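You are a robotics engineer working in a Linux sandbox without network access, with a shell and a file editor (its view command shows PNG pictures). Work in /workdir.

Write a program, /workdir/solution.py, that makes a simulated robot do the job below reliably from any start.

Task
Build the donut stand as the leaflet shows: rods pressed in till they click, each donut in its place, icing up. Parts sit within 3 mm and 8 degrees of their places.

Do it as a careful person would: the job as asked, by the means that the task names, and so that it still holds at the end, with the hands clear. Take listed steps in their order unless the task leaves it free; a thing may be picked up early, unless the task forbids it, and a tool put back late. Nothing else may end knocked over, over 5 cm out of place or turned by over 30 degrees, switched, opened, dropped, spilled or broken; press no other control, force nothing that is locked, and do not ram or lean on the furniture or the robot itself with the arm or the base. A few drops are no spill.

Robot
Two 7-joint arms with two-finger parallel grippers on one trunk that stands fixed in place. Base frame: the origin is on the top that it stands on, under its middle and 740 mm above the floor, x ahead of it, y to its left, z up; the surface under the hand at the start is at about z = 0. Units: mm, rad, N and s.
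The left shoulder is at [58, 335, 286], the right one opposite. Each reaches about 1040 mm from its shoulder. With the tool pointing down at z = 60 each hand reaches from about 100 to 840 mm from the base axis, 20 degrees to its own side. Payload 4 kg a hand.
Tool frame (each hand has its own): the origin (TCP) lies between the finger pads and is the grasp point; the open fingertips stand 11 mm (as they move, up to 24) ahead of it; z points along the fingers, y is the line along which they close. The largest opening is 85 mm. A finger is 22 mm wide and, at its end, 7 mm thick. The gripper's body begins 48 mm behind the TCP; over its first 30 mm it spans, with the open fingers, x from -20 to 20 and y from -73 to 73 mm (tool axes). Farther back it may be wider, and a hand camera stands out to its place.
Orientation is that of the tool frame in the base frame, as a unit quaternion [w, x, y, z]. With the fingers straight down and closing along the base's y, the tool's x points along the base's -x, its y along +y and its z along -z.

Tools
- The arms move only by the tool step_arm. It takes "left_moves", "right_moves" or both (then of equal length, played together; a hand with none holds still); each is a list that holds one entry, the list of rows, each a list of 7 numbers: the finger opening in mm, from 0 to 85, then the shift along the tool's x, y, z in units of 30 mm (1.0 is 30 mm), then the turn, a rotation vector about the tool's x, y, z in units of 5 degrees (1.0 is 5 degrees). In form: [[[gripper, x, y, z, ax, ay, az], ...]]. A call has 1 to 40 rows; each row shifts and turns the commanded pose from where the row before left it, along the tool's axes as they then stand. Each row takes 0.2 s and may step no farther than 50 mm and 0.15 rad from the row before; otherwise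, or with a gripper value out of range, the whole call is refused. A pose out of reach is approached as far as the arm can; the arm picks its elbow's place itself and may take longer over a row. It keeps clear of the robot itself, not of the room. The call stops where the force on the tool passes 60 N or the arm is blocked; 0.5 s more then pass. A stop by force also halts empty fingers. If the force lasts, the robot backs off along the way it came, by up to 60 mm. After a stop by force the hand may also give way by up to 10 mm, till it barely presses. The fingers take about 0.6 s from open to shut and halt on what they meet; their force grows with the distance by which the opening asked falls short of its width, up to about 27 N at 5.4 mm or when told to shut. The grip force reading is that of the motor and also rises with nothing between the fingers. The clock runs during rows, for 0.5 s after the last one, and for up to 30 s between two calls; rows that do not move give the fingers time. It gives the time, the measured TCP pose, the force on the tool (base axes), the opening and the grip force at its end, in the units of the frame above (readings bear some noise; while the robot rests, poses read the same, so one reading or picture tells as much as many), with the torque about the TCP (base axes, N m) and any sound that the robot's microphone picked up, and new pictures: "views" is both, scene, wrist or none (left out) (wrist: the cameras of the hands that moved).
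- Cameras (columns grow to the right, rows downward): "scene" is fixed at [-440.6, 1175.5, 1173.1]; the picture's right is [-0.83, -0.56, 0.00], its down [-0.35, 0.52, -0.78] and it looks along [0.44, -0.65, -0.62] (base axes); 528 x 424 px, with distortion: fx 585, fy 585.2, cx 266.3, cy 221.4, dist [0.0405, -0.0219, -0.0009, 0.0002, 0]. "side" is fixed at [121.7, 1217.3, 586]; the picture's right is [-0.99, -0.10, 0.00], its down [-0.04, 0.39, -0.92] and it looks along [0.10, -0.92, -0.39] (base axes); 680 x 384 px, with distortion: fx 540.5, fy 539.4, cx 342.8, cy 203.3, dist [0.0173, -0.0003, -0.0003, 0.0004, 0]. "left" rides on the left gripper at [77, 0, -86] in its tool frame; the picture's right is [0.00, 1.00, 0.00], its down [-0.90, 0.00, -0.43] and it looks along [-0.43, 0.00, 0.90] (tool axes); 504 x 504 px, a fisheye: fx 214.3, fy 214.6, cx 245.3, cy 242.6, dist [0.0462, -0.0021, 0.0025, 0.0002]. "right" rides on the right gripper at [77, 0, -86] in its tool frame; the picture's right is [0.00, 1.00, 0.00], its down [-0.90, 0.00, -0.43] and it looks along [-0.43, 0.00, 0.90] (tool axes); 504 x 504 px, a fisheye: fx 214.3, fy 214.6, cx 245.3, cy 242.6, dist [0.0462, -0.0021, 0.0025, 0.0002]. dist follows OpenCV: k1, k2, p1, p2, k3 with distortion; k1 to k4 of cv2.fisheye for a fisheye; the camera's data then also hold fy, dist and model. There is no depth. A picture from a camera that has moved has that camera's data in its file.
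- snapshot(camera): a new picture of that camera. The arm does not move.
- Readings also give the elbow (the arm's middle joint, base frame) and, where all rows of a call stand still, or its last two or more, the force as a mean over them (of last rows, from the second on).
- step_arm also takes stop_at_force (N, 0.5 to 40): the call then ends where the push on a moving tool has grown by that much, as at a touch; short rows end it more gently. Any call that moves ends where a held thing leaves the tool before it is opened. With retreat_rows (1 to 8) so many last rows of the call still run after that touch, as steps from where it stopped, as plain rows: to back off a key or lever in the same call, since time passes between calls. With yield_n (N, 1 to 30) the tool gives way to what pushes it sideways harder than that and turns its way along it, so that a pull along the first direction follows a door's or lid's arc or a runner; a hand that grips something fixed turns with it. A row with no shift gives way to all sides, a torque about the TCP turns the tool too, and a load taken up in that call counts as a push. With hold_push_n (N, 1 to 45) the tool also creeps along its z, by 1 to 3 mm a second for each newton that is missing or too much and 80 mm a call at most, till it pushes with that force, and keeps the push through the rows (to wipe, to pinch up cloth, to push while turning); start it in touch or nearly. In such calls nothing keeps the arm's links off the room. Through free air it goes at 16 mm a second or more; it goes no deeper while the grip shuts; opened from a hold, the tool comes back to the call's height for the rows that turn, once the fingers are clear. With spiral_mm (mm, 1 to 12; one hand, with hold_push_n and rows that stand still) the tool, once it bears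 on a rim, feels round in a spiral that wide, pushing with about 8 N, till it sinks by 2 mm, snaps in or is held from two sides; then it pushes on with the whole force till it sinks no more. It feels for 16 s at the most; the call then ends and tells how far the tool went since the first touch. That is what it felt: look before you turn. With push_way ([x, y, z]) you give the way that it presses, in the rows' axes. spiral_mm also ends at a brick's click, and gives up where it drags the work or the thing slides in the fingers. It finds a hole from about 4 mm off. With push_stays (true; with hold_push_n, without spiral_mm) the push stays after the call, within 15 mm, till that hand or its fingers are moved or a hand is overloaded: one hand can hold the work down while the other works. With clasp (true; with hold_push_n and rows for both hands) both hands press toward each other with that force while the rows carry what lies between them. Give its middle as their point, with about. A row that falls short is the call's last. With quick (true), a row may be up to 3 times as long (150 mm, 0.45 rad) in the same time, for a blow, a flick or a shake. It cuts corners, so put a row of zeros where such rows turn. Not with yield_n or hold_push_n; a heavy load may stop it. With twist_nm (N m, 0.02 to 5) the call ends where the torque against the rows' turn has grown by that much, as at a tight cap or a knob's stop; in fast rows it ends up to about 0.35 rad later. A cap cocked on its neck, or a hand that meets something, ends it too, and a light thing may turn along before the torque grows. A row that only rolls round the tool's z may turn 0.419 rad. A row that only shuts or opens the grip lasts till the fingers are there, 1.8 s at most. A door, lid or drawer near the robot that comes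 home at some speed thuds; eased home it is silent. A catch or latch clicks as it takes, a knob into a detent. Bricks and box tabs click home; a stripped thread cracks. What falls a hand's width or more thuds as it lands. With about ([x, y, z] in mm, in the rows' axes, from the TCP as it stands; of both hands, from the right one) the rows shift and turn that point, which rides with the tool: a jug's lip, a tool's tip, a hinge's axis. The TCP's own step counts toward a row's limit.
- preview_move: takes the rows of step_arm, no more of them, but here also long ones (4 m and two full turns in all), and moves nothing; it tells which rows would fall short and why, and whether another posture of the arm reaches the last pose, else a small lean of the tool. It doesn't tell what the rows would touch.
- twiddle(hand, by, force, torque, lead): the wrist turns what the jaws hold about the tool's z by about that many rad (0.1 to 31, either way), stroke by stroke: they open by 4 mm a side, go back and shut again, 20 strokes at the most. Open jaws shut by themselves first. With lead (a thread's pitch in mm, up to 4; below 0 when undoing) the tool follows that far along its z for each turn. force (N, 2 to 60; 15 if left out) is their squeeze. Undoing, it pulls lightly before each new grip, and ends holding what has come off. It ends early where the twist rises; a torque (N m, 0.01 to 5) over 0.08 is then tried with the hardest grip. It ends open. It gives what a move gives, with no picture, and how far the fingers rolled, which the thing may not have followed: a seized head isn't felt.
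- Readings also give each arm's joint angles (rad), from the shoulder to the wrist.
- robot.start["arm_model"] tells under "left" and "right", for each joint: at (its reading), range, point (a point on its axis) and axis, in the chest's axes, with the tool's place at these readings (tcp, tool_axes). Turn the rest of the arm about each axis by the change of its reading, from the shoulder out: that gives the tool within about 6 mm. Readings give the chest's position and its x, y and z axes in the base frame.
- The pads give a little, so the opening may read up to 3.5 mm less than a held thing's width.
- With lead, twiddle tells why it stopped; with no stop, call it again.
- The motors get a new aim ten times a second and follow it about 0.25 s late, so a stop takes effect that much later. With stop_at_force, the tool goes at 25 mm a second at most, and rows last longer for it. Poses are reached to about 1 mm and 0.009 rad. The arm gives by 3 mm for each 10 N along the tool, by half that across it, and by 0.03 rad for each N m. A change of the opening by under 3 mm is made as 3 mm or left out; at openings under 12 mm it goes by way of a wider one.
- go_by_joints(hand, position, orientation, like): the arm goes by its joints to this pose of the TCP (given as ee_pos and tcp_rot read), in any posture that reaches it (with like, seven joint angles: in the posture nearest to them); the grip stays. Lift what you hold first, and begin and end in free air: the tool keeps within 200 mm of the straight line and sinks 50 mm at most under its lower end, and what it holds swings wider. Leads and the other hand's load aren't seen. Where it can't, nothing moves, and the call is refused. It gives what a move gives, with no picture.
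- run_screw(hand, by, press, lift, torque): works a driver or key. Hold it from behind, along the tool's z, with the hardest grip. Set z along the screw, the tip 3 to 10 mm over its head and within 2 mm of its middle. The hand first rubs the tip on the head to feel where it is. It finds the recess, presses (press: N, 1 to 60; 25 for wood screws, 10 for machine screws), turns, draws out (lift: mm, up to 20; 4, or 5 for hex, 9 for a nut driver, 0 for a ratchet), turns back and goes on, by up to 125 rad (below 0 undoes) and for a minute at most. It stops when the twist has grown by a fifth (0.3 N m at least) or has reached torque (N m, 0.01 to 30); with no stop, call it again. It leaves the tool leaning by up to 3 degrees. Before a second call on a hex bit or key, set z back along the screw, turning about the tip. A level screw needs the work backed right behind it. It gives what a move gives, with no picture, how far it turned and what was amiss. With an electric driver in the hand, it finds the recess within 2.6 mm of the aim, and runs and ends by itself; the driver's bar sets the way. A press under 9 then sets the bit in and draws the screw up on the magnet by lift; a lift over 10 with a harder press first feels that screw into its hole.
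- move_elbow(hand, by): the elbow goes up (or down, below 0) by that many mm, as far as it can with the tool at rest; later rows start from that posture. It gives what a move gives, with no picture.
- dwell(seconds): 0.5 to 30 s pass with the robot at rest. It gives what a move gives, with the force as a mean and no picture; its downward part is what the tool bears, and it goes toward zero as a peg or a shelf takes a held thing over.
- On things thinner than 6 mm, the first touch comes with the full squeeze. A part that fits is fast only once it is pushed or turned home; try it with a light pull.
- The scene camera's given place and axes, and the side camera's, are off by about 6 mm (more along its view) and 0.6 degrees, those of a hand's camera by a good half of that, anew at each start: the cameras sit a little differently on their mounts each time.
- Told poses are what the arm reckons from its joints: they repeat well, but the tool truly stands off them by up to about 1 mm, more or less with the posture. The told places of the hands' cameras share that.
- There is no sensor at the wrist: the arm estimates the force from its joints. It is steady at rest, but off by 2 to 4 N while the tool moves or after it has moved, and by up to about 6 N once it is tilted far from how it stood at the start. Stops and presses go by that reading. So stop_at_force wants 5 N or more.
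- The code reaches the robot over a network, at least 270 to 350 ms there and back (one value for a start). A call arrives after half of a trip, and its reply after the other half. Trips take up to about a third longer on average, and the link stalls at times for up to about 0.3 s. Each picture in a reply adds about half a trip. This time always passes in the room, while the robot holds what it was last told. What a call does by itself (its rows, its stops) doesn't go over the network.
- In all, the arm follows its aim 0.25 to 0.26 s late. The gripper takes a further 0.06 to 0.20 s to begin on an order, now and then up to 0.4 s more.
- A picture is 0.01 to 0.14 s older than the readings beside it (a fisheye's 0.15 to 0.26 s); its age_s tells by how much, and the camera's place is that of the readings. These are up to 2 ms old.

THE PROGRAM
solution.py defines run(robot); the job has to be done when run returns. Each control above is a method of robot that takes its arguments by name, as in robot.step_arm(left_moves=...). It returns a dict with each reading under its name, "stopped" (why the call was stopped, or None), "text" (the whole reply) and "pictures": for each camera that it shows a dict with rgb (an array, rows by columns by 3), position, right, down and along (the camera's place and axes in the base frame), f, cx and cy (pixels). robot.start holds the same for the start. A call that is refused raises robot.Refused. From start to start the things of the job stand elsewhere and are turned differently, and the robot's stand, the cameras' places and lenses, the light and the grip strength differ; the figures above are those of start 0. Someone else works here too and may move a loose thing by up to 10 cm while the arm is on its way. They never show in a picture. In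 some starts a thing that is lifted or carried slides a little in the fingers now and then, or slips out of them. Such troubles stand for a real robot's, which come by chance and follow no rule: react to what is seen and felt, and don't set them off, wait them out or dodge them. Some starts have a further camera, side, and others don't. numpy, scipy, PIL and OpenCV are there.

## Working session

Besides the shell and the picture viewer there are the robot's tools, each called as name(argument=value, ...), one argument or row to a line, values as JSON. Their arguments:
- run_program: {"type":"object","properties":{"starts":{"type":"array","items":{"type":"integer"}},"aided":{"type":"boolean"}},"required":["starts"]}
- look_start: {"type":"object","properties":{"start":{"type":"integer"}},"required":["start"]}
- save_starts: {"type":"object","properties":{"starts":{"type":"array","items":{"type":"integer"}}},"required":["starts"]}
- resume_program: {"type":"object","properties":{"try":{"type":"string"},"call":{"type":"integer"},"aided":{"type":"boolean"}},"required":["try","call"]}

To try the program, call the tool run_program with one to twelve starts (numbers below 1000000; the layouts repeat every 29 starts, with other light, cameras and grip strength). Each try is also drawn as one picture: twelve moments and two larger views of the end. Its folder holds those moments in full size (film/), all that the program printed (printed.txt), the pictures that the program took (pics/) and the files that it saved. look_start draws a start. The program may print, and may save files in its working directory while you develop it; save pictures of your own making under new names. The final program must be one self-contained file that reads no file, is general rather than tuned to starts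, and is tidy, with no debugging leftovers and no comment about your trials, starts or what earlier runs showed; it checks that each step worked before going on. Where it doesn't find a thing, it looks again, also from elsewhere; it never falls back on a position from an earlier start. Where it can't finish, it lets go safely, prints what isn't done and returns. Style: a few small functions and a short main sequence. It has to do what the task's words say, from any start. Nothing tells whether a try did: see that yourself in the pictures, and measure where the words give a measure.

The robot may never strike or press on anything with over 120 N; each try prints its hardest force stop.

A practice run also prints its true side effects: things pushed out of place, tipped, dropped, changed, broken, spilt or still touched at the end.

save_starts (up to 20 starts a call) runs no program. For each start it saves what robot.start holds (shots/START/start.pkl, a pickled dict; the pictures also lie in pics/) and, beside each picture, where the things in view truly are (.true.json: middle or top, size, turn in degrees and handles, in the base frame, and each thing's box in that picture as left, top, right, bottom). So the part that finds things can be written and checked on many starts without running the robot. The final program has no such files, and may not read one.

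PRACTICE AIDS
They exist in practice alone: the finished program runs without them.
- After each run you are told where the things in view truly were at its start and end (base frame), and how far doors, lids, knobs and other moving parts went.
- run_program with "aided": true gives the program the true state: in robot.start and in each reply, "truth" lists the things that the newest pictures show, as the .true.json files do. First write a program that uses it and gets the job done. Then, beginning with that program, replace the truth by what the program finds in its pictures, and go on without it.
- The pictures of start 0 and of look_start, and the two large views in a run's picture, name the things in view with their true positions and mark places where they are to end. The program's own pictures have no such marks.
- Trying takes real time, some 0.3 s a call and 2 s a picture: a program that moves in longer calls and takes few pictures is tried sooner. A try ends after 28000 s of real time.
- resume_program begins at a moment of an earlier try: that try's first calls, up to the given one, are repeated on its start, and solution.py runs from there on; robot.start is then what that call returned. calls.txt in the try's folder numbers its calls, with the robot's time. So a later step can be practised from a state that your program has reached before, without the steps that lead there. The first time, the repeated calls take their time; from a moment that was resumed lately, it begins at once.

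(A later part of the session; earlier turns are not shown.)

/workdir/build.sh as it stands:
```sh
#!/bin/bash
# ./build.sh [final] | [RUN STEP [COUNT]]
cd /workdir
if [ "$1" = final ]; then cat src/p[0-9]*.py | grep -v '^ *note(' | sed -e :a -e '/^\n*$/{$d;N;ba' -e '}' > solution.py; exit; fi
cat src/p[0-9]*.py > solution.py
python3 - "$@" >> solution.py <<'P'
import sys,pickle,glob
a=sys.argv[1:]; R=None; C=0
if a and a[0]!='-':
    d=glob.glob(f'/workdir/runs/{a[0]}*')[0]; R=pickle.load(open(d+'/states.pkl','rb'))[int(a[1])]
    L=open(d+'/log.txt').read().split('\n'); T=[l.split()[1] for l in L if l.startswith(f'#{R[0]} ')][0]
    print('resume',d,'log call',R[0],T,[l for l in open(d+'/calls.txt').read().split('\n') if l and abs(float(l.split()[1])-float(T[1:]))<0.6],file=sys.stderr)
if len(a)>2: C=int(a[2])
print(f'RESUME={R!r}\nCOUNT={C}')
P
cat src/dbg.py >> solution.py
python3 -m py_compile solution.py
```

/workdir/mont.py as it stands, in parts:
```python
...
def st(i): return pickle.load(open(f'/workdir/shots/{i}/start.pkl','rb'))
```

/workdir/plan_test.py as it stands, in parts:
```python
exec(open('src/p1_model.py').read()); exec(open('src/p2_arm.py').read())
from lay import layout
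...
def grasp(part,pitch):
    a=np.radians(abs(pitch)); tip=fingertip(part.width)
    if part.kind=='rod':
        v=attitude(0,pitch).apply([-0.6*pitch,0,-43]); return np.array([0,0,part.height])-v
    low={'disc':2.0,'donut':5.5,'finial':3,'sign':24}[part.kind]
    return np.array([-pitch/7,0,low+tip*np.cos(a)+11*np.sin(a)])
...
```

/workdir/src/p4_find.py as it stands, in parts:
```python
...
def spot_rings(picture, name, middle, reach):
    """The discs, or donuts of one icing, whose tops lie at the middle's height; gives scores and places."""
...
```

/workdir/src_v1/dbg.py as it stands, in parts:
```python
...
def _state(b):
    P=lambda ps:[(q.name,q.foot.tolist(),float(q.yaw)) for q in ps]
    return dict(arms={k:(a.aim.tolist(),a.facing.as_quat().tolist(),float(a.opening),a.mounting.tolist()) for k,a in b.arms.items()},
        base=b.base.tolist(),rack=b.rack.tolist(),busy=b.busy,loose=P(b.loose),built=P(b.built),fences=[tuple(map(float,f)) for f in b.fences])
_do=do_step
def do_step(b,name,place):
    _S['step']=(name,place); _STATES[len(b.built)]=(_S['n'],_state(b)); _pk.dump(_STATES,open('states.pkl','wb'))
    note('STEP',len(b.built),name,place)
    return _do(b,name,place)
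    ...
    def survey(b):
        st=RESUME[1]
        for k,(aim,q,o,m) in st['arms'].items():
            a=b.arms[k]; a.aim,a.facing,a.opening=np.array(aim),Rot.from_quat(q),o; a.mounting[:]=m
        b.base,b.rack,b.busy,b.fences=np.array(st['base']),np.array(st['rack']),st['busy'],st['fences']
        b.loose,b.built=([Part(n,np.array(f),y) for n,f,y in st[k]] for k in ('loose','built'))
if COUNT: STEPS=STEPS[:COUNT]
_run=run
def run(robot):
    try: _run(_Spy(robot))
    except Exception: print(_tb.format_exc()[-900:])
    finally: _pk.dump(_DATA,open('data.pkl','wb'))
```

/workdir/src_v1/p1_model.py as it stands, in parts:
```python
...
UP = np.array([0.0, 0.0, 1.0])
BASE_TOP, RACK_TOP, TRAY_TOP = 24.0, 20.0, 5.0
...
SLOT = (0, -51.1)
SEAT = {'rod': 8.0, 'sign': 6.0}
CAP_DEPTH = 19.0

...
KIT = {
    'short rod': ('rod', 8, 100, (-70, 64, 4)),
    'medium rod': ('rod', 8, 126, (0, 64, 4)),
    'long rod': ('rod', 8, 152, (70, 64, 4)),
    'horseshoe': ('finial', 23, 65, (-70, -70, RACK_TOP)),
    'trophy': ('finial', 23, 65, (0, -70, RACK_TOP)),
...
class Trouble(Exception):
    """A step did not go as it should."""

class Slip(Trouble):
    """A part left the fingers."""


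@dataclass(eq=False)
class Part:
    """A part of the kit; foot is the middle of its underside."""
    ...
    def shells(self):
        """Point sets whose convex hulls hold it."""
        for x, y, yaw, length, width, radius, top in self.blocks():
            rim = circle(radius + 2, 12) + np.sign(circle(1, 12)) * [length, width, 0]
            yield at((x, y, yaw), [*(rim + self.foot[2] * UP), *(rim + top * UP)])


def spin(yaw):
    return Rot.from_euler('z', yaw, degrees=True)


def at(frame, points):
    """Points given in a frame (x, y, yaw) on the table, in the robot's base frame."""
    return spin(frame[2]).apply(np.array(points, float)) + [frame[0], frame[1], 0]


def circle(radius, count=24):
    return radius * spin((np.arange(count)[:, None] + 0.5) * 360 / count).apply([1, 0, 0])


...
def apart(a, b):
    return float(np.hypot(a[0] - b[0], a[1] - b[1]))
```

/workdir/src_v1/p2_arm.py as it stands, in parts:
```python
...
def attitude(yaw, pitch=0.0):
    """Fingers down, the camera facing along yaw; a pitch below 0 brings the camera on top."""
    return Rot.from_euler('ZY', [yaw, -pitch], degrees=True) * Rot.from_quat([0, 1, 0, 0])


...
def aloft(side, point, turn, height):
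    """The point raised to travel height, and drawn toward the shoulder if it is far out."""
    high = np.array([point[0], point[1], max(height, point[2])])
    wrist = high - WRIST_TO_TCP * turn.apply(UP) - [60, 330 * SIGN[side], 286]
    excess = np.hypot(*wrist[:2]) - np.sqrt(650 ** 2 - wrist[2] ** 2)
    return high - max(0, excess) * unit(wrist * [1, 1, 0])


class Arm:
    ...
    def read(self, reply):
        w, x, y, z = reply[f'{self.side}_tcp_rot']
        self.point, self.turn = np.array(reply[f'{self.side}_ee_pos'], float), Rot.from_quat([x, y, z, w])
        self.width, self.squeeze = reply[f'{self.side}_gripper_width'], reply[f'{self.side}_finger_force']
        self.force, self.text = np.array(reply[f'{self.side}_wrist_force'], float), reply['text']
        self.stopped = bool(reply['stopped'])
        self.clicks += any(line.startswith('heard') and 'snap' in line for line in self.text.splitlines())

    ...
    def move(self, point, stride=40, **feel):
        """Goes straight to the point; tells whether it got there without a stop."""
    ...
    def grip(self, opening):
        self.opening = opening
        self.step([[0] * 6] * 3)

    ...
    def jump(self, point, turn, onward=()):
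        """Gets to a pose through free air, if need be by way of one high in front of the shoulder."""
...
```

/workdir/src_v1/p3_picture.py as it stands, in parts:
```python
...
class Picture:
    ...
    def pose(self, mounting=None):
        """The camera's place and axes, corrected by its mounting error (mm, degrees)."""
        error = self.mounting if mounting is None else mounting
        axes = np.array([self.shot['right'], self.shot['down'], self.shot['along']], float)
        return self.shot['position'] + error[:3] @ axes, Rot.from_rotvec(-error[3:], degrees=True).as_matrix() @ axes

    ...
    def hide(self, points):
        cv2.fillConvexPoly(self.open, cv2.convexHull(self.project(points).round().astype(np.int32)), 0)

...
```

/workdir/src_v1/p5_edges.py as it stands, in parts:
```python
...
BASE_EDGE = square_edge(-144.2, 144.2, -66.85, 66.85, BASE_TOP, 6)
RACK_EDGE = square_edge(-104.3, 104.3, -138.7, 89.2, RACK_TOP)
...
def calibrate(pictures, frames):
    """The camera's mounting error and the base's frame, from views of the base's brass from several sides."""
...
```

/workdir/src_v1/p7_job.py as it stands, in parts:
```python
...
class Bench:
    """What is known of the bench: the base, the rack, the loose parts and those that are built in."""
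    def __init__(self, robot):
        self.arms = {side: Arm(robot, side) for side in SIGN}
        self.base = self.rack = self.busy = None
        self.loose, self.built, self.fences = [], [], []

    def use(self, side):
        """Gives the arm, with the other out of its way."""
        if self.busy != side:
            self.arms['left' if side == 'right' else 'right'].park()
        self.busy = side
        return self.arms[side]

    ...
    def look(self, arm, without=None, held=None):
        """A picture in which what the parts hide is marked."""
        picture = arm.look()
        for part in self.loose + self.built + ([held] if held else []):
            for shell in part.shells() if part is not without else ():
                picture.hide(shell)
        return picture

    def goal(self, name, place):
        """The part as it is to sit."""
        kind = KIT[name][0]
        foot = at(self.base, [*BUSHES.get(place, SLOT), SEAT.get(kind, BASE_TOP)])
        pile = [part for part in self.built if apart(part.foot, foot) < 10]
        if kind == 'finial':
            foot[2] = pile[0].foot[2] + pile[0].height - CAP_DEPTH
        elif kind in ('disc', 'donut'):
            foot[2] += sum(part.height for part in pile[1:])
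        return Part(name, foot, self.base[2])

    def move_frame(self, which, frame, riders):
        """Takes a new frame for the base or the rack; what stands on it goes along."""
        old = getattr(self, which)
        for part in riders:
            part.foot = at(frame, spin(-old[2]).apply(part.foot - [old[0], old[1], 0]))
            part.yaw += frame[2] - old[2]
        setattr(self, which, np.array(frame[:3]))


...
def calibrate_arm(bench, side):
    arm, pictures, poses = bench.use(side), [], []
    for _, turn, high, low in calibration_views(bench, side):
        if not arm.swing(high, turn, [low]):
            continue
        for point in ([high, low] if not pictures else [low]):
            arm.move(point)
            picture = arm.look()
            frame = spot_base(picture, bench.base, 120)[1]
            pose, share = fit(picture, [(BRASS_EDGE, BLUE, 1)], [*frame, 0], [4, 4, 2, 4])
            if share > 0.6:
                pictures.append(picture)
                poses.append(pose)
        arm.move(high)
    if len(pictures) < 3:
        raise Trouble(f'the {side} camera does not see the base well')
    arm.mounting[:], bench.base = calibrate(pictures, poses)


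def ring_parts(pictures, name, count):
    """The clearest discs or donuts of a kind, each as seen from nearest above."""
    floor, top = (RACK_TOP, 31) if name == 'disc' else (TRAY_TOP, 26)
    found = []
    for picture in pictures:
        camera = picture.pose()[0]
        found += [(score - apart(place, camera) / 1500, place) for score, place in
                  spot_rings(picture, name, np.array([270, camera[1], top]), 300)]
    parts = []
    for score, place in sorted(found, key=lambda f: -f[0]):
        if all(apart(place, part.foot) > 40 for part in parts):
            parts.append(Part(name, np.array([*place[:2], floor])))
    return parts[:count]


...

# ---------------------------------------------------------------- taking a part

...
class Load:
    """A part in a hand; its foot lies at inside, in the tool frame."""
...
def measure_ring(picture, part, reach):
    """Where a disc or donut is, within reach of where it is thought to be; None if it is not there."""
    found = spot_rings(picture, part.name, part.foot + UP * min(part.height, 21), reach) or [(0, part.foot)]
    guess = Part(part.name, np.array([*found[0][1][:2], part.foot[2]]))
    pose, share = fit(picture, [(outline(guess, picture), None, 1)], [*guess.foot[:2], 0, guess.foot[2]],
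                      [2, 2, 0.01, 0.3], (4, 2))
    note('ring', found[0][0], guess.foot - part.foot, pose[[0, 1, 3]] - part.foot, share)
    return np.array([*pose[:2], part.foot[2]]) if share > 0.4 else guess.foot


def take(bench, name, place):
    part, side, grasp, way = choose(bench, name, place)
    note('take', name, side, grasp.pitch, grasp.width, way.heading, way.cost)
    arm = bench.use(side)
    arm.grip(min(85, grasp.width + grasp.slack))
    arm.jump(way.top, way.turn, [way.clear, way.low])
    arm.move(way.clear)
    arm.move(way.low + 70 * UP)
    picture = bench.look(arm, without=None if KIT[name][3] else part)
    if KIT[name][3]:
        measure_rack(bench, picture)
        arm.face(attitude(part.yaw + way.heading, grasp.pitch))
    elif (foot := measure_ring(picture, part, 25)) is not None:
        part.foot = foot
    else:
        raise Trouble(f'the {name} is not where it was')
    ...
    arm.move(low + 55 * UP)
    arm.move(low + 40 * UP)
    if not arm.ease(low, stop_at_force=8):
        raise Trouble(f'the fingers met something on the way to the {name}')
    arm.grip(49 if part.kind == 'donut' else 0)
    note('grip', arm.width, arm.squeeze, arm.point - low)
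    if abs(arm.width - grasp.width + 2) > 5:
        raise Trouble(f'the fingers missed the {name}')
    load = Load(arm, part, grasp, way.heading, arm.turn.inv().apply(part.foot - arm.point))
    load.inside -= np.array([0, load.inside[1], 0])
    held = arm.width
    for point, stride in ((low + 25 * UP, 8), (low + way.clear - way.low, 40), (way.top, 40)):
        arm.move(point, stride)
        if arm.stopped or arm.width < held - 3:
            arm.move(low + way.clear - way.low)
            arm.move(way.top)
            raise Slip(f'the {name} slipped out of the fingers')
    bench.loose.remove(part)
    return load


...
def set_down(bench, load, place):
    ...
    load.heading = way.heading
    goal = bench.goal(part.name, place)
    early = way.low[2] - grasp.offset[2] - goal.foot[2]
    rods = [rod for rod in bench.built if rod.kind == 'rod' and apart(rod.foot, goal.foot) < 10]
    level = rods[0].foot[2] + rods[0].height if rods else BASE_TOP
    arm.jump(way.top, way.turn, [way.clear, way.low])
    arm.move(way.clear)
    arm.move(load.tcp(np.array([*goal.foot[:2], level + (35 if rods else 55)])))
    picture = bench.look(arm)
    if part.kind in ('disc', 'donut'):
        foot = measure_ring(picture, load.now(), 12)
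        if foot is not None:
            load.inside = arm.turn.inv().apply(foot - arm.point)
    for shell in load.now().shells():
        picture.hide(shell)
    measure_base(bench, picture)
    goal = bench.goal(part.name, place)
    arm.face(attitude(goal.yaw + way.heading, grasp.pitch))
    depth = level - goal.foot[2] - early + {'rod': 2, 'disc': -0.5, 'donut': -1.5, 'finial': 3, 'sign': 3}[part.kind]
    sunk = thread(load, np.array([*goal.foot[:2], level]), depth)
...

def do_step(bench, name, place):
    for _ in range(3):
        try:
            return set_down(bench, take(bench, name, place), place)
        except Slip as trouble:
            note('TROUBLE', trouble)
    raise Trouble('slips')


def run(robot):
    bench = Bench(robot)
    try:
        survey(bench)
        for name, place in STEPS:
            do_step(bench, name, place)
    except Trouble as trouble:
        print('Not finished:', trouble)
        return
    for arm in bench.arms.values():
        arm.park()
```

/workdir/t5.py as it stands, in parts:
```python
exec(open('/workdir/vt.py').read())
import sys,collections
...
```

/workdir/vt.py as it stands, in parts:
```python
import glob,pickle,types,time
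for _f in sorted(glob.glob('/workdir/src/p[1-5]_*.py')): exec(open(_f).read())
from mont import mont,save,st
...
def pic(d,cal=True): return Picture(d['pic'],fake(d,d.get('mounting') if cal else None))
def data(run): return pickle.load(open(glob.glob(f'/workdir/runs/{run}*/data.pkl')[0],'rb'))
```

```bash
cd /workdir && python3 - <<'E'
s=open('src/p1_model.py').read()
s=s.replace("SEAT = {'rod': 8.0, 'sign': 6.0}\nCAP_DEPTH = 19.0","SEAT = 8.0\nCAP_DEPTH = 13.0")
s=s.replace('''

class Slip(Trouble):
    """A part left the fingers."""
''','')
s=s.replace('''def circle(''','''def within(frame, points):
    """The reverse of at."""
    return spin(-frame[2]).apply(points - np.array([frame[0], frame[1], 0]))


def circle(''')
open('src/p1_model.py','w').write(s)

s=open('src/p7_job.py').read()
s=s.replace("SEAT.get(kind, BASE_TOP)","SEAT if kind in ('rod', 'sign') else BASE_TOP")
s=s.replace("spin(-old[2]).apply(part.foot - [old[0], old[1], 0])","within(old, part.foot)")
s=s.replace("""        self.base = self.rack = self.busy = None
        self.loose, self.built, self.fences = [], [], []
""","""        self.base = self.rack = self.busy = self.load = None
        self.loose, self.built, self.fences, self.tray = [], [], [], []
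""")
s=s.replace('''    def goal(self''','''    def floor(self, place):
        """The height of what a ring lies on."""
        for frame, edge in ((self.rack, RACK_EDGE), (self.base, BASE_EDGE)):
            local, corners = within(frame, place), edge[:, 0]
            if (local > corners.min(0))[:2].all() and (local < corners.max(0))[:2].all():
                return corners[0, 2]
        return TRAY_TOP if not self.tray or min(apart(place, spot) for spot in self.tray) < 62 else 0.0

    def goal(self''')
a=s.index("def ring_parts("); b=s.index("# ---------------------------------------------------------------- taking a part")
s=s[:a]+'''def find_rings(bench, pictures, name):
    """The discs or donuts of a kind that are not yet built in, each as seen from nearest above."""
    floor, rise = (RACK_TOP, 11) if name == 'disc' else (TRAY_TOP, 21)
    found = []
    for picture in pictures:
        camera = picture.pose()[0]
        for score, place in spot_rings(picture, name, np.array([270, camera[1], floor + rise]), 300):
            ground = bench.floor(place)
            place = camera + (place - camera) * (ground + rise - camera[2]) / (place[2] - camera[2])
            found += [(score - apart(place, camera) / 1500, place - rise * UP)] if score > 0.45 else []
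    parts = []
    for _, foot in sorted(found, key=lambda f: -f[0]):
        if all(apart(foot, part.foot) > 40 for part in parts):
            parts.append(Part(name, foot))
    return parts[:3 - sum(part.name == name for part in bench.built)]


def look_over(bench, shift=0):
    """Pictures of the whole bench from high above."""
    pictures = []
    for side, y in (('right', -620), ('right', -200), ('left', 220)):
        bench.use(side).jump(np.array([330.0, y + shift, 330.0]), attitude(180))
        pictures.append(bench.arms[side].look())
    return pictures


def clearest(spot, pictures):
    return max((spot(p, [270, p.pose()[0][1]], 260) for p in pictures), key=lambda found: found[0])


def take_stock(bench, pictures):
    """Finds the rack and the loose parts anew."""
    for picture, part in itertools.product(pictures, bench.built):
        for shell in part.shells():
            picture.hide(shell)
    score, bench.rack = clearest(spot_rack, pictures)
    done = [part.name for part in bench.built]
    bench.loose = [Part(name, at(bench.rack, place), bench.rack[2]) for name, (*_, place) in KIT.items()
                   if place and name not in done]
    for name in ('disc', 'chocolate', 'strawberry', 'vanilla'):
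        bench.loose += find_rings(bench, pictures, name)
    note('stock', score, bench.rack, len(bench.loose) + len(bench.built))


def survey(bench):
    """Finds everything from high above and calibrates both cameras on the base."""
    for arm in bench.arms.values():
        arm.move(aloft(arm.side, arm.aim, arm.facing, 300))
    pictures = look_over(bench)
    bench.base = clearest(spot_base, pictures)[1]
    take_stock(bench, pictures)
    left = max(part.foot[1] for part in bench.loose)
    right = at(bench.rack, RACK_EDGE[:, 0])[:, 1].min()
    bench.fences = [(300, left + 295, 0, 500, 200, 0, 100), (300, right - 230, 0, 500, 200, 0, 70)]
    for side in ('left', 'right'):
        calibrate_arm(bench, side)
    take_stock(bench, pictures)
    bench.tray = [part.foot for part in bench.loose if part.kind == 'donut']


'''+s[b:]
s=s.replace("""    if len(pictures) < 3:
        raise Trouble(f'the {side} camera does not see the base well')
    arm.mounting[:], bench.base = calibrate(pictures, poses)
""","""    if len(pictures) < 2:
        raise Trouble(f'the {side} camera does not see the base well')
    arm.mounting[:], bench.base = calibrate(pictures, poses)
    note('calibrated', side, len(pictures), arm.mounting, bench.base)
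""")
s=s.replace("""    found = spot_rings(picture, part.name, part.foot + UP * min(part.height, 21), reach) or [(0, part.foot)]
""","""    found = spot_rings(picture, part.name, part.foot + UP * min(part.height, 21), reach)
    if not found:
        note('no ring')
        return None
""")
s=s.replace("""        if arm.stopped or arm.width < held - 3:
            arm.move(low + way.clear - way.low)
            arm.move(way.top)
            raise Slip(f'the {name} slipped out of the fingers')
    bench.loose.remove(part)
    return load
""","""        if arm.stopped or arm.width < held - 3:
            raise Trouble(f'the {name} slipped out of the fingers')
    bench.loose.remove(part)
    return load
""")
s=s.replace("""    load = Load(arm, part, grasp, way.heading, arm.turn""","""    bench.load = load = Load(arm, part, grasp, way.heading, arm.turn""")
s=s.replace("""    arm.grip(min(85, grasp.width + grasp.slack))
    bench.built.append(goal)
""","""    arm.grip(min(85, grasp.width + grasp.slack))
    bench.built.append(goal)
    bench.load = None
""")
s=s.replace("""    picture = bench.look(arm)
    if part.kind in""","""    picture = bench.look(arm)
    if arm.width < 3 or 'left the tool' in arm.text:
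        raise Trouble(f'the {part.name} slipped out of the fingers')
    if part.kind in""")
a=s.index("def do_step("); b=s.index("def run(robot)")
s=s[:a]+'''def do_step(bench, name, place):
    for attempt in range(3):
        try:
            return set_down(bench, take(bench, name, place), place)
        except Trouble as trouble:
            note('TROUBLE', trouble)
            arm = bench.arms[bench.busy]
            arm.look()
            if bench.load and 'slipped' not in str(trouble):
                raise
            bench.load = None
            arm.grip(min(85, max(arm.opening, arm.width + 13)))
            arm.move(aloft(arm.side, arm.aim, arm.facing, 0) * [0, 0, 0] + arm.aim + UP * max(0, 200 - arm.aim[2]))
            arm.move(aloft(arm.side, arm.aim, arm.facing, 280))
            take_stock(bench, look_over(bench, (0, 140, -140)[attempt]))
    raise Trouble('gave up')


'''+s[b:]
s=s.replace("aloft(arm.side, arm.aim, arm.facing, 0) * [0, 0, 0] + ","")
open('src/p7_job.py','w').write(s)
s=open('src/dbg.py').read()
s=s.replace("fences=[tuple(map(float,f)) for f in b.fences])","fences=[tuple(map(float,f)) for f in b.fences],tray=[t.tolist() for t in b.tray])")
s=s.replace("        b.loose,b.built=","        b.tray=st.get('tray',[])\n        b.loose,b.built=")
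open('src/dbg.py','w').write(s)
E
./build.sh; cat > dry.py <<'E'
# offline check of survey code on stored pictures
for _f in sorted(__import__('glob').glob('/workdir/src/p[1-7]_*.py')): exec(open(_f).read())
exec(open('/workdir/vt.py').read().replace("for _f in sorted(glob.glob('/workdir/src/p[1-5]_*.py')): exec(open(_f).read())",""))
note=print
class R: start=st(0)
b=Bench(R); D=data('014'); P=[pic(d) for d in D[:3]]
b.base=clearest(spot_base,P)[1]; take_stock(b,P)
for p in b.loose: print(p.name,p.foot.round())
E
python3 dry.py | tail -14 | tr '\n' ';'
```

```text
rose [ 261. -366.   20.];sign [ 192. -315.    4.];disc [ 326. -350.   20.];disc [ 302. -279.   20.];disc [ 276. -209.   20.];chocolate [246. 254.   5.];chocolate [246. 332.   5.];chocolate [243. 410.   5.];strawberry [321. 255.   5.];strawberry [321. 332.   5.];strawberry [321. 408.   5.];vanilla [399. 255.   5.];vanilla [399. 332.   5.];vanilla [398. 410.   5.];
```

run_program(
  starts=[1,2,3,4,5,6,7,8],
  aided=true,
)

```text
start 1: the program ran to its end; ended at 1130 s after 554 calls; force stops 0; side effects: none; picture: runs/020_start1/film.png
truly, at the start (base frame, mm): marble base middle [266.0, -164.0, 12.0], turned 18.0 degrees; oak disc middle [330.0, -381.0, 26.0], turned -84.0 degrees; strawberry ring donut middle [209.0, 213.0, 18.0], turned -124.0 degrees; vanilla ring donut middle [288.0, 220.0, 18.0], turned -77.0 degrees; chocolate ring donut middle [131.0, 207.0, 18.0], turned -30.0 degrees; horseshoe finial middle [260.0, -393.0, 52.0], turned -84.0 degrees; oak disc middle [338.0, -455.0, 26.0], turned -84.0 degrees; chocolate ring donut middle [137.0, 128.0, 18.0], turned 158.0 degrees; strawberry ring donut middle [216.0, 135.0, 18.0], turned -155.0 degrees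; vanilla ring donut middle [295.0, 141.0, 18.0], turned -108.0 degrees; strawberry ring donut middle [223.0, 56.0, 18.0], turned -61.0 degrees; trophy finial middle [268.0, -463.0, 51.0], turned -84.0 degrees; oak disc middle [346.0, -530.0, 26.0], turned -84.0 degrees; vanilla ring donut middle [302.0, 63.0, 18.0], turned 127.0 degrees; chocolate ring donut middle [144.0, 49.0, 18.0], turned 174.0 degrees; rose finial middle [275.0, -533.0, 51.0], turned -84.0 degrees
truly, at the end (base frame, mm): marble base middle [265.0, -164.0, 12.0], turned 18.0 degrees; oak disc middle [171.0, -178.0, 30.0], turned -46.0 degrees; strawberry ring donut middle [259.0, -149.0, 126.0], turned 136.0 degrees; vanilla ring donut middle [261.0, -146.0, 100.0], turned -55.0 degrees; chocolate ring donut middle [262.0, -150.0, 48.0], turned 66.0 degrees; horseshoe finial middle [170.0, -177.0, 153.0], turned 7.0 degrees; oak disc middle [351.0, -119.0, 30.0], turned 14.0 degrees; chocolate ring donut middle [349.0, -119.0, 74.0], turned -65.0 degrees; strawberry ring donut middle [260.0, -149.0, 74.0], turned -116.0 degrees; vanilla ring donut middle [169.0, -177.0, 74.0], turned -30.0 degrees; strawberry ring donut middle [172.0, -178.0, 48.0], turned 36.0 degrees; trophy finial middle [261.0, -148.0, 178.0], turned 18.0 degrees; oak disc middle [261.0, -148.0, 29.0], turned -146.0 degrees; vanilla ring donut middle [351.0, -120.0, 48.0], turned -93.0 degrees; chocolate ring donut middle [170.0, -177.0, 100.0], turned -89.0 degrees; rose finial middle [351.0, -119.0, 126.0], turned 19.0 degrees

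start 2: the program ran to its end; ended at 1218 s after 625 calls; force stops 0; side effects: none; picture: runs/020_start2/film.png
truly, at the start (base frame, mm): marble base middle [228.0, 44.0, 12.0], turned -29.0 degrees; oak disc middle [265.0, -191.0, 26.0], turned -73.0 degrees; strawberry ring donut middle [294.0, 405.0, 18.0], turned -133.0 degrees; vanilla ring donut middle [372.0, 399.0, 18.0], turned -86.0 degrees; chocolate ring donut middle [215.0, 411.0, 18.0], turned -39.0 degrees; horseshoe finial middle [200.0, -216.0, 52.0], turned -73.0 degrees; oak disc middle [287.0, -262.0, 26.0], turned -73.0 degrees; chocolate ring donut middle [209.0, 332.0, 18.0], turned 149.0 degrees; strawberry ring donut middle [288.0, 326.0, 18.0], turned -164.0 degrees; vanilla ring donut middle [367.0, 320.0, 18.0], turned -117.0 degrees; strawberry ring donut middle [282.0, 247.0, 18.0], turned -70.0 degrees; trophy finial middle [221.0, -283.0, 51.0], turned -73.0 degrees; oak disc middle [310.0, -334.0, 26.0], turned -73.0 degrees; vanilla ring donut middle [361.0, 242.0, 18.0], turned 118.0 degrees; chocolate ring donut middle [203.0, 253.0, 18.0], turned 165.0 degrees; rose finial middle [242.0, -350.0, 51.0], turned -73.0 degrees
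truly, at the end (base frame, mm): marble base middle [228.0, 44.0, 12.0], turned -29.0 degrees; oak disc middle [236.0, 59.0, 29.0], turned 59.0 degrees; strawberry ring donut middle [236.0, 58.0, 126.0], turned -104.0 degrees; vanilla ring donut middle [234.0, 58.0, 100.0], turned -37.0 degrees; chocolate ring donut middle [215.0, 411.0, 18.0], turned -39.0 degrees; horseshoe finial middle [152.0, 105.0, 153.0], turned -29.0 degrees; oak disc middle [153.0, 105.0, 30.0], turned 116.0 degrees; chocolate ring donut middle [318.0, 11.0, 74.0], turned -117.0 degrees; strawberry ring donut middle [234.0, 60.0, 74.0], turned 144.0 degrees; vanilla ring donut middle [341.0, 245.0, 18.0], turned -104.0 degrees; strawberry ring donut middle [152.0, 104.0, 48.0], turned -23.0 degrees; trophy finial middle [235.0, 58.0, 178.0], turned -30.0 degrees; oak disc middle [318.0, 12.0, 30.0], turned -139.0 degrees; vanilla ring donut middle [317.0, 11.0, 48.0], turned 168.0 degrees; chocolate ring donut middle [236.0, 58.0, 48.0], turned -126.0 degrees; rose finial middle [318.0, 11.0, 126.0], turned -30.0 degrees

start 3: the program ran to its end; ended at 965 s after 429 calls; force stops 0; side effects: none; picture: runs/020_start3/film.png
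truly, at the start (base frame, mm): marble base middle [277.0, -353.0, 12.0], turned -87.0 degrees; oak disc middle [262.0, -557.0, 26.0], turned -90.0 degrees; strawberry ring donut middle [320.0, 14.0, 18.0], turned -129.0 degrees; vanilla ring donut middle [399.0, 14.0, 18.0], turned -82.0 degrees; chocolate ring donut middle [241.0, 14.0, 18.0], turned -35.0 degrees; horseshoe finial middle [192.0, -563.0, 52.0], turned -90.0 degrees; oak disc middle [263.0, -632.0, 26.0], turned -90.0 degrees; chocolate ring donut middle [241.0, -65.0, 18.0], turned 153.0 degrees; strawberry ring donut middle [320.0, -65.0, 18.0], turned -160.0 degrees; vanilla ring donut middle [399.0, -65.0, 18.0], turned -113.0 degrees; strawberry ring donut middle [320.0, -144.0, 18.0], turned -66.0 degrees; trophy finial middle [193.0, -633.0, 51.0], turned -90.0 degrees; oak disc middle [263.0, -707.0, 26.0], turned -90.0 degrees; vanilla ring donut middle [399.0, -144.0, 18.0], turned 122.0 degrees; chocolate ring donut middle [241.0, -144.0, 18.0], turned 169.0 degrees; rose finial middle [193.0, -703.0, 51.0], turned -90.0 degrees
truly, at the end (base frame, mm): marble base middle [277.0, -353.0, 12.0], turned -87.0 degrees; oak disc middle [298.0, -447.0, 30.0], turned -176.0 degrees; strawberry ring donut middle [184.0, -65.0, 19.0], turned 31.0 degrees; vanilla ring donut middle [298.0, -450.0, 48.0], turned 30.0 degrees; chocolate ring donut middle [235.0, 18.0, 18.0], turned -34.0 degrees; horseshoe finial middle [192.0, -563.0, 52.0], turned -90.0 degrees; oak disc middle [293.0, -353.0, 30.0], turned -173.0 degrees; chocolate ring donut middle [298.0, -447.0, 74.0], turned -34.0 degrees; strawberry ring donut middle [294.0, -353.0, 74.0], turned 175.0 degrees; vanilla ring donut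 middle [286.0, -257.0, 48.0], turned -153.0 degrees; strawberry ring donut middle [324.0, -119.0, 18.0], turned 104.0 degrees; trophy finial middle [193.0, -633.0, 51.0], turned -90.0 degrees; oak disc middle [288.0, -259.0, 30.0], turned -72.0 degrees; vanilla ring donut middle [402.0, -130.0, 18.0], turned 118.0 degrees; chocolate ring donut middle [293.0, -353.0, 48.0], turned 125.0 degrees; rose finial middle [193.0, -703.0, 51.0], turned -90.0 degrees
Not finished: the left hand does not reach [ 295. -351.  203.]

start 4: the program ran to its end; ended at 1149 s after 560 calls; force stops 0; side effects: none; picture: runs/020_start4/film.png
truly, at the start (base frame, mm): marble base middle [233.0, -538.0, 12.0], turned 19.0 degrees; oak disc middle [317.0, -778.0, 26.0], turned -119.0 degrees; strawberry ring donut middle [303.0, -199.0, 18.0], turned -124.0 degrees; vanilla ring donut middle [381.0, -191.0, 18.0], turned -77.0 degrees; chocolate ring donut middle [224.0, -206.0, 18.0], turned -30.0 degrees; horseshoe finial middle [253.0, -749.0, 52.0], turned -119.0 degrees; oak disc middle [281.0, -844.0, 26.0], turned -119.0 degrees; chocolate ring donut middle [231.0, -285.0, 18.0], turned 158.0 degrees; strawberry ring donut middle [310.0, -277.0, 18.0], turned -155.0 degrees; vanilla ring donut middle [388.0, -270.0, 18.0], turned -108.0 degrees; strawberry ring donut middle [317.0, -356.0, 18.0], turned -61.0 degrees; trophy finial middle [220.0, -810.0, 51.0], turned -119.0 degrees; oak disc middle [245.0, -910.0, 26.0], turned -119.0 degrees; vanilla ring donut middle [396.0, -349.0, 18.0], turned 127.0 degrees; chocolate ring donut middle [238.0, -363.0, 18.0], turned 174.0 degrees; rose finial middle [186.0, -872.0, 51.0], turned -119.0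 degrees
truly, at the end (base frame, mm): marble base middle [233.0, -538.0, 12.0], turned 19.0 degrees; oak disc middle [139.0, -554.0, 30.0], turned 91.0 degrees; strawberry ring donut middle [228.0, -525.0, 126.0], turned 156.0 degrees; vanilla ring donut middle [136.0, -553.0, 74.0], turned -138.0 degrees; chocolate ring donut middle [316.0, -490.0, 74.0], turned 31.0 degrees; horseshoe finial middle [138.0, -554.0, 153.0], turned 19.0 degrees; oak disc middle [227.0, -523.0, 29.0], turned -145.0 degrees; chocolate ring donut middle [227.0, -522.0, 48.0], turned -25.0 degrees; strawberry ring donut middle [136.0, -553.0, 48.0], turned 145.0 degrees; vanilla ring donut middle [318.0, -493.0, 48.0], turned -169.0 degrees; strawberry ring donut middle [227.0, -523.0, 74.0], turned -61.0 degrees; trophy finial middle [227.0, -523.0, 178.0], turned 19.0 degrees; oak disc middle [317.0, -492.0, 30.0], turned -79.0 degrees; vanilla ring donut middle [227.0, -524.0, 100.0], turned 47.0 degrees; chocolate ring donut middle [137.0, -554.0, 100.0], turned 14.0 degrees; rose finial middle [318.0, -491.0, 126.0], turned 19.0 degrees

start 5: the program ran to its end; ended at 1218 s after 569 calls; force stops 0; side effects: none; picture: runs/020_start5/film.png
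truly, at the start (base frame, mm): marble base middle [236.0, -374.0, 12.0], turned 88.0 degrees; oak disc middle [271.0, -606.0, 26.0], turned -99.0 degrees; strawberry ring donut middle [242.0, 9.0, 18.0], turned -134.0 degrees; vanilla ring donut middle [321.0, 3.0, 18.0], turned -87.0 degrees; chocolate ring donut middle [163.0, 15.0, 18.0], turned -40.0 degrees; horseshoe finial middle [201.0, -599.0, 52.0], turned -99.0 degrees; oak disc middle [259.0, -680.0, 26.0], turned -99.0 degrees; chocolate ring donut middle [157.0, -64.0, 18.0], turned 148.0 degrees; strawberry ring donut middle [236.0, -70.0, 18.0], turned -165.0 degrees; vanilla ring donut middle [315.0, -76.0, 18.0], turned -118.0 degrees; strawberry ring donut middle [230.0, -149.0, 18.0], turned -71.0 degrees; trophy finial middle [189.0, -668.0, 51.0], turned -99.0 degrees; oak disc middle [247.0, -754.0, 26.0], turned -99.0 degrees; vanilla ring donut middle [308.0, -155.0, 18.0], turned 117.0 degrees; chocolate ring donut middle [151.0, -142.0, 18.0], turned 164.0 degrees; rose finial middle [178.0, -738.0, 51.0], turned -99.0 degrees
truly, at the end (base frame, mm): marble base middle [236.0, -374.0, 12.0], turned 88.0 degrees; oak disc middle [222.0, -278.0, 30.0], turned -33.0 degrees; strawberry ring donut middle [216.0, -469.0, 48.0], turned 134.0 degrees; vanilla ring donut middle [218.0, -372.0, 100.0], turned 100.0 degrees; chocolate ring donut middle [219.0, -373.0, 48.0], turned -10.0 degrees; horseshoe finial middle [217.0, -468.0, 153.0], turned 88.0 degrees; oak disc middle [220.0, -374.0, 29.0], turned 165.0 degrees; chocolate ring donut middle [216.0, -468.0, 100.0], turned 35.0 degrees; strawberry ring donut middle [220.0, -374.0, 126.0], turned -116.0 degrees; vanilla ring donut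 middle [216.0, -469.0, 74.0], turned 172.0 degrees; strawberry ring donut middle [219.0, -374.0, 74.0], turned -101.0 degrees; trophy finial middle [220.0, -373.0, 178.0], turned 89.0 degrees; oak disc middle [216.0, -468.0, 30.0], turned -134.0 degrees; vanilla ring donut middle [222.0, -278.0, 48.0], turned -135.0 degrees; chocolate ring donut middle [222.0, -278.0, 74.0], turned 135.0 degrees; rose finial middle [223.0, -278.0, 126.0], turned 88.0 degrees

start 6: the program ran to its end; ended at 308 s after 122 calls; force stops 0; side effects: ds rod2 is still touched; picture: runs/020_start6/film.png
truly, at the start (base frame, mm): marble base middle [193.0, 34.0, 12.0], turned -116.0 degrees; oak disc middle [314.0, -196.0, 26.0], turned -85.0 degrees; strawberry ring donut middle [304.0, 424.0, 18.0], turned -130.0 degrees; vanilla ring donut middle [383.0, 423.0, 18.0], turned -83.0 degrees; chocolate ring donut middle [225.0, 426.0, 18.0], turned -36.0 degrees; horseshoe finial middle [244.0, -207.0, 52.0], turned -85.0 degrees; oak disc middle [320.0, -271.0, 26.0], turned -85.0 degrees; chocolate ring donut middle [223.0, 347.0, 18.0], turned 152.0 degrees; strawberry ring donut middle [302.0, 345.0, 18.0], turned -161.0 degrees; vanilla ring donut middle [381.0, 344.0, 18.0], turned -114.0 degrees; strawberry ring donut middle [301.0, 266.0, 18.0], turned -67.0 degrees; trophy finial middle [250.0, -276.0, 51.0], turned -85.0 degrees; oak disc middle [326.0, -345.0, 26.0], turned -85.0 degrees; vanilla ring donut middle [380.0, 265.0, 18.0], turned 121.0 degrees; chocolate ring donut middle [222.0, 268.0, 18.0], turned 168.0 degrees; rose finial middle [256.0, -347.0, 51.0], turned -85.0 degrees
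truly, at the end (base frame, mm): marble base middle [193.0, 34.0, 12.0], turned -116.0 degrees; oak disc middle [314.0, -196.0, 26.0], turned -85.0 degrees; strawberry ring donut middle [304.0, 424.0, 18.0], turned -130.0 degrees; vanilla ring donut middle [383.0, 423.0, 18.0], turned -83.0 degrees; chocolate ring donut middle [225.0, 426.0, 18.0], turned -36.0 degrees; horseshoe finial middle [244.0, -207.0, 52.0], turned -85.0 degrees; oak disc middle [320.0, -271.0, 26.0], turned -85.0 degrees; chocolate ring donut middle [223.0, 347.0, 18.0], turned 152.0 degrees; strawberry ring donut middle [302.0, 345.0, 18.0], turned -161.0 degrees; vanilla ring donut middle [381.0, 344.0, 18.0], turned -114.0 degrees; strawberry ring donut middle [301.0, 266.0, 18.0], turned -67.0 degrees; trophy finial middle [250.0, -276.0, 51.0], turned -85.0 degrees; oak disc middle [326.0, -345.0, 26.0], turned -85.0 degrees; vanilla ring donut middle [380.0, 265.0, 18.0], turned 121.0 degrees; chocolate ring donut middle [222.0, 268.0, 18.0], turned 168.0 degrees; rose finial middle [256.0, -347.0, 51.0], turned -85.0 degrees
Not finished: the right hand does not reach [167. -58. 136.]

start 7: the program ran to its end; ended at 339 s after 124 calls; force stops 0; side effects: ds rod1 is still touched; picture: runs/020_start7/film.png
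truly, at the start (base frame, mm): marble base middle [253.0, 38.0, 12.0], turned 71.0 degrees; oak disc middle [351.0, -211.0, 26.0], turned -107.0 degrees; strawberry ring donut middle [320.0, 414.0, 18.0], turned -129.0 degrees; vanilla ring donut middle [399.0, 414.0, 18.0], turned -82.0 degrees; chocolate ring donut middle [241.0, 414.0, 18.0], turned -35.0 degrees; horseshoe finial middle [282.0, -195.0, 52.0], turned -107.0 degrees; oak disc middle [329.0, -282.0, 26.0], turned -107.0 degrees; chocolate ring donut middle [241.0, 335.0, 18.0], turned 153.0 degrees; strawberry ring donut middle [320.0, 335.0, 18.0], turned -160.0 degrees; vanilla ring donut middle [399.0, 335.0, 18.0], turned -113.0 degrees; strawberry ring donut middle [320.0, 256.0, 18.0], turned -66.0 degrees; trophy finial middle [262.0, -262.0, 51.0], turned -107.0 degrees; oak disc middle [307.0, -354.0, 26.0], turned -107.0 degrees; vanilla ring donut middle [399.0, 256.0, 18.0], turned 122.0 degrees; chocolate ring donut middle [241.0, 256.0, 18.0], turned 169.0 degrees; rose finial middle [241.0, -329.0, 51.0], turned -107.0 degrees
truly, at the end (base frame, mm): marble base middle [253.0, 38.0, 12.0], turned 71.0 degrees; oak disc middle [350.0, -211.0, 26.0], turned -107.0 degrees; strawberry ring donut middle [320.0, 414.0, 18.0], turned -129.0 degrees; vanilla ring donut middle [399.0, 414.0, 18.0], turned -82.0 degrees; chocolate ring donut middle [241.0, 414.0, 18.0], turned -35.0 degrees; horseshoe finial middle [282.0, -195.0, 52.0], turned -107.0 degrees; oak disc middle [329.0, -282.0, 26.0], turned -107.0 degrees; chocolate ring donut middle [241.0, 335.0, 18.0], turned 153.0 degrees; strawberry ring donut middle [320.0, 335.0, 18.0], turned -160.0 degrees; vanilla ring donut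 middle [399.0, 335.0, 18.0], turned -113.0 degrees; strawberry ring donut middle [320.0, 256.0, 18.0], turned -66.0 degrees; trophy finial middle [262.0, -262.0, 51.0], turned -107.0 degrees; oak disc middle [307.0, -354.0, 26.0], turned -107.0 degrees; vanilla ring donut middle [399.0, 256.0, 18.0], turned 122.0 degrees; chocolate ring donut middle [241.0, 256.0, 18.0], turned 169.0 degrees; rose finial middle [241.0, -329.0, 51.0], turned -107.0 degrees
Not finished: the rod did not click

start 8: the program ran to its end; ended at 347 s after 126 calls; force stops 0; side effects: none; picture: runs/020_start8/film.png
truly, at the start (base frame, mm): marble base middle [318.0, 101.0, 12.0], turned -89.0 degrees; oak disc middle [265.0, -162.0, 26.0], turned -77.0 degrees; strawberry ring donut middle [309.0, 467.0, 18.0], turned -127.0 degrees; vanilla ring donut middle [388.0, 470.0, 18.0], turned -80.0 degrees; chocolate ring donut middle [230.0, 465.0, 18.0], turned -33.0 degrees; horseshoe finial middle [198.0, -183.0, 52.0], turned -77.0 degrees; oak disc middle [283.0, -235.0, 26.0], turned -77.0 degrees; chocolate ring donut middle [232.0, 386.0, 18.0], turned 155.0 degrees; strawberry ring donut middle [311.0, 388.0, 18.0], turned -158.0 degrees; vanilla ring donut middle [390.0, 391.0, 18.0], turned -111.0 degrees; strawberry ring donut middle [314.0, 309.0, 18.0], turned -64.0 degrees; trophy finial middle [214.0, -251.0, 51.0], turned -77.0 degrees; oak disc middle [300.0, -308.0, 26.0], turned -77.0 degrees; vanilla ring donut middle [393.0, 312.0, 18.0], turned 124.0 degrees; chocolate ring donut middle [235.0, 307.0, 18.0], turned 171.0 degrees; rose finial middle [231.0, -320.0, 51.0], turned -77.0 degrees
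truly, at the end (base frame, mm): marble base middle [318.0, 101.0, 12.0], turned -89.0 degrees; oak disc middle [265.0, -162.0, 26.0], turned -77.0 degrees; strawberry ring donut middle [309.0, 467.0, 18.0], turned -127.0 degrees; vanilla ring donut middle [388.0, 470.0, 18.0], turned -80.0 degrees; chocolate ring donut middle [230.0, 465.0, 18.0], turned -33.0 degrees; horseshoe finial middle [198.0, -183.0, 52.0], turned -77.0 degrees; oak disc middle [283.0, -235.0, 26.0], turned -77.0 degrees; chocolate ring donut middle [232.0, 386.0, 18.0], turned 155.0 degrees; strawberry ring donut middle [311.0, 388.0, 18.0], turned -158.0 degrees; vanilla ring donut middle [390.0, 391.0, 18.0], turned -111.0 degrees; strawberry ring donut middle [314.0, 309.0, 18.0], turned -64.0 degrees; trophy finial middle [214.0, -251.0, 51.0], turned -77.0 degrees; oak disc middle [300.0, -308.0, 26.0], turned -77.0 degrees; vanilla ring donut middle [393.0, 312.0, 18.0], turned 124.0 degrees; chocolate ring donut middle [235.0, 307.0, 18.0], turned 171.0 degrees; rose finial middle [231.0, -320.0, 51.0], turned -77.0 degrees
Not finished: gave up
```

```bash
cd /workdir; for d in runs/020_*; do echo $d $(grep -c STEP $d/log.txt); grep 'TROUBLE\|calibrated\|heard: [^s]\|left the tool' $d/log.txt | cut -c1-170; done
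```

```text
runs/020_start1 19
#30 t105 calibrated left 6 [-1.62 1.60 -3.55 0.17 0.60 -0.12] [265.03 -163.44 18.58]
#52 t178 calibrated right 6 [4.25 -0.25 -1.81 -0.10 -0.12 -0.04] [266.02 -164.08 18.29]
#218 t486  . step r 228.6 55.3 32.8 F 0.9 1.8 1.2 w 49.60 2.00  stopped in row 3 (right hand): the held thing left the tool; the commanded pose is now the measured one
#268 t592  . step r 304.9 56.5 33.4 F 1.9 0.8 -0.3 w 52.70 0.00  stopped in row 3 (right hand): the held thing left the tool; the commanded pose is now the measured one
#269 t593 TROUBLE the vanilla slipped out of the fingers
#289 t639  . step l 304.5 54.6 33.5 F -0.8 1.0 1.1 w 49.10 2.50  stopped in row 3 (left hand): the held thing left the tool; the commanded pose is now the measured one
#323 t706  . step l 169.8 -172.8 91.4 F -0.4 -0.6 1.6 w 49.60 1.70  stopped in row 10 (left hand): the held thing left the tool; the commanded pose is now the measured on
#436 t912  . step l 210.1 208.4 32.6 F 0.9 0.0 0.2 w 49.10 1.20  stopped in row 3 (left hand): the held thing left the tool; the commanded pose is now the measured one
runs/020_start2 19
#28 t86 calibrated left 5 [-1.69 -1.79 1.73 0.01 -0.08 0.13] [226.51 43.92 330.58]
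#50 t156 calibrated right 6 [-0.53 0.29 0.49 0.19 -0.23 0.05] [228.13 44.36 330.50]
#230 t485  . step r 285.9 243.8 32.4 F 2.1 0.7 -0.1 w 49.90 0.80  stopped in row 3 (right hand): the held thing left the tool; the commanded pose is now the measured one
#302 t610  . step r 369.9 316.9 33.1 F 3.5 0.9 0.2 w 50.90 4.80  stopped in row 3 (right hand): the held thing left the tool; the commanded pose is now the measured one
#304 t613 TROUBLE the vanilla slipped out of the fingers
#348 t701  . step l 289.0 320.3 32.8 F -2.4 1.3 -1.1 w 49.90 0.90  stopped in row 3 (left hand): the held thing left the tool; the commanded pose is now the measured one
#372 t739  . step l 210.2 326.2 33.2 F -2.2 0.7 -0.9 w 50.40 0.90  stopped in row 3 (left hand): the held thing left the tool; the commanded pose is now the measured one
#401 t801  . step l 219.8 408.0 33.3 F -0.9 -1.0 0.5 w 47.20 4.10  stopped in row 3 (left hand): the held thing left the tool; the commanded pose is now the measured one
#451 t880  . step l 296.4 399.8 32.2 F -1.8 0.6 1.0 w 49.90 1.30  stopped in row 3 (left hand): the held thing left the tool; the commanded pose is now the measured one
#476 t933 TROUBLE the fingers missed the rose
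#498 t981 TROUBLE the fingers missed the rose
#588 t1135 TROUBLE the left hand does not reach [ 161. -268.  115.]
runs/020_start3 15
#30 t98 calibrated left 6 [2.95 -1.02 -3.03 -0.09 0.03 -0.21] [275.96 -355.20 272.93]
#52 t174 calibrated right 6 [1.77 2.41 -6.89 -0.19 -0.12 0.31] [277.40 -353.30 273.02]
#234 t547  . step r 294.2 -247.5 145.1 F -0.3 1.6 1.4 w 49.10 0.70  stopped in row 5 (right hand): the held thing left the tool; the commanded pose is now the measured on
#272 t624  . step r 393.9 16.6 33.5 F -0.2 -0.9 1.7 w 49.10 2.00  stopped in row 3 (right hand): the held thing left the tool; the commanded pose is now the measured one
#320 t731  . step r 325.1 -66.0 32.9 F 1.3 -0.3 -0.9 w 49.70 2.30  stopped in row 3 (right hand): the held thing left the tool; the commanded pose is now the measured one
#371 t837  . step r 247.6 13.7 32.9 F 1.2 1.7 -0.6 w 50.40 0.00  stopped in row 3 (right hand): the held thing left the tool; the commanded pose is now the measured one
#396 t900  . step l 392.6 -146.1 32.9 F 1.9 -2.0 -1.6 w 50.70 5.90  stopped in row 3 (left hand): the held thing left the tool; the commanded pose is now the measured one
#427 t963  . step l 309.8 -68.1 247.6 F 2.1 1.9 -1.5 w 48.90 0.10  heard: thud | stopped in row 6 (left hand): the held thing left the tool; the commanded pose is now the
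#428 t964 TROUBLE the left hand does not reach [ 295. -351.  203.]
runs/020_start4 19
#18 t57 calibrated left 3 [-0.25 1.13 4.75 -0.31 -0.06 -0.20] [233.63 -538.52 19.49]
#40 t130 calibrated right 6 [-1.25 3.58 4.45 -0.01 -0.09 -0.01] [232.94 -537.83 19.19]
#229 t464  . step r 233.3 -278.7 33.1 F 1.9 1.4 1.3 w 51.20 4.00  stopped in row 3 (right hand): the held thing left the tool; the commanded pose is now the measured one
#396 t786 TROUBLE no hand has room to bring the strawberry
#407 t819 TROUBLE no hand has room to bring the strawberry
#426 t867  . step l 298.6 -199.3 28.3 F 0.3 0.5 -0.1 w 50.80 5.10  stopped in row 3 (left hand): the held thing left the tool; the commanded pose is now the measured one
#447 t912 TROUBLE the rack is not where it was
runs/020_start5 19
#30 t86 calibrated left 6 [0.97 -3.14 0.39 -0.10 -0.23 0.14] [235.59 -374.72 88.43]
#52 t169 calibrated right 6 [-3.71 -0.86 -5.14 -0.24 0.29 0.08] [235.86 -373.27 88.43]
#191 t439 TROUBLE the fingers met something on the way to the disc
#260 t600  . step r 168.1 15.2 33.3 F 0.5 -1.2 1.4 w 49.70 1.40  stopped in row 3 (right hand): the held thing left the tool; the commanded pose is now the measured one
#358 t798  . step r 151.1 -136.3 33.6 F 0.2 -3.3 0.6 w 49.70 1.30  stopped in row 3 (right hand): the held thing left the tool; the commanded pose is now the measured one
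#406 t894 TROUBLE the fingers missed the vanilla
runs/020_start6 3
#28 t88 calibrated left 5 [-0.04 -0.83 2.08 -0.08 -0.10 -0.03] [192.98 33.74 244.00]
#50 t159 calibrated right 6 [2.37 -4.28 -4.88 -0.03 0.34 0.03] [193.56 33.59 244.11]
#121 t307 TROUBLE the right hand does not reach [167. -58. 136.]
runs/020_start7 2
#30 t101 calibrated left 6 [-0.78 -0.87 -5.40 -0.27 -0.05 -0.10] [253.85 36.72 70.90]
#52 t178 calibrated right 6 [2.57 1.24 -5.19 -0.49 -0.31 -0.07] [253.77 36.75 70.71]
#123 t338 TROUBLE the rod did not click
runs/020_start8 1
#29 t102 calibrated left 6 [-1.10 2.23 -3.82 0.15 -0.36 0.01] [318.45 101.05 270.71]
#51 t180 calibrated right 6 [-1.61 0.16 -0.47 0.05 -0.22 0.32] [317.30 101.65 270.74]
#68 t217  . step r 318.8 150.6 302.9 F -2.1 0.1 1.3 w 0.00 28.50  heard: thud | stopped in row 25 (right hand): the held thing left the tool; the commanded pose is now th
#71 t219 TROUBLE the medium rod slipped out of the fingers
#92 t268 TROUBLE the fingers missed the medium rod
#114 t316 TROUBLE the fingers missed the medium rod
```

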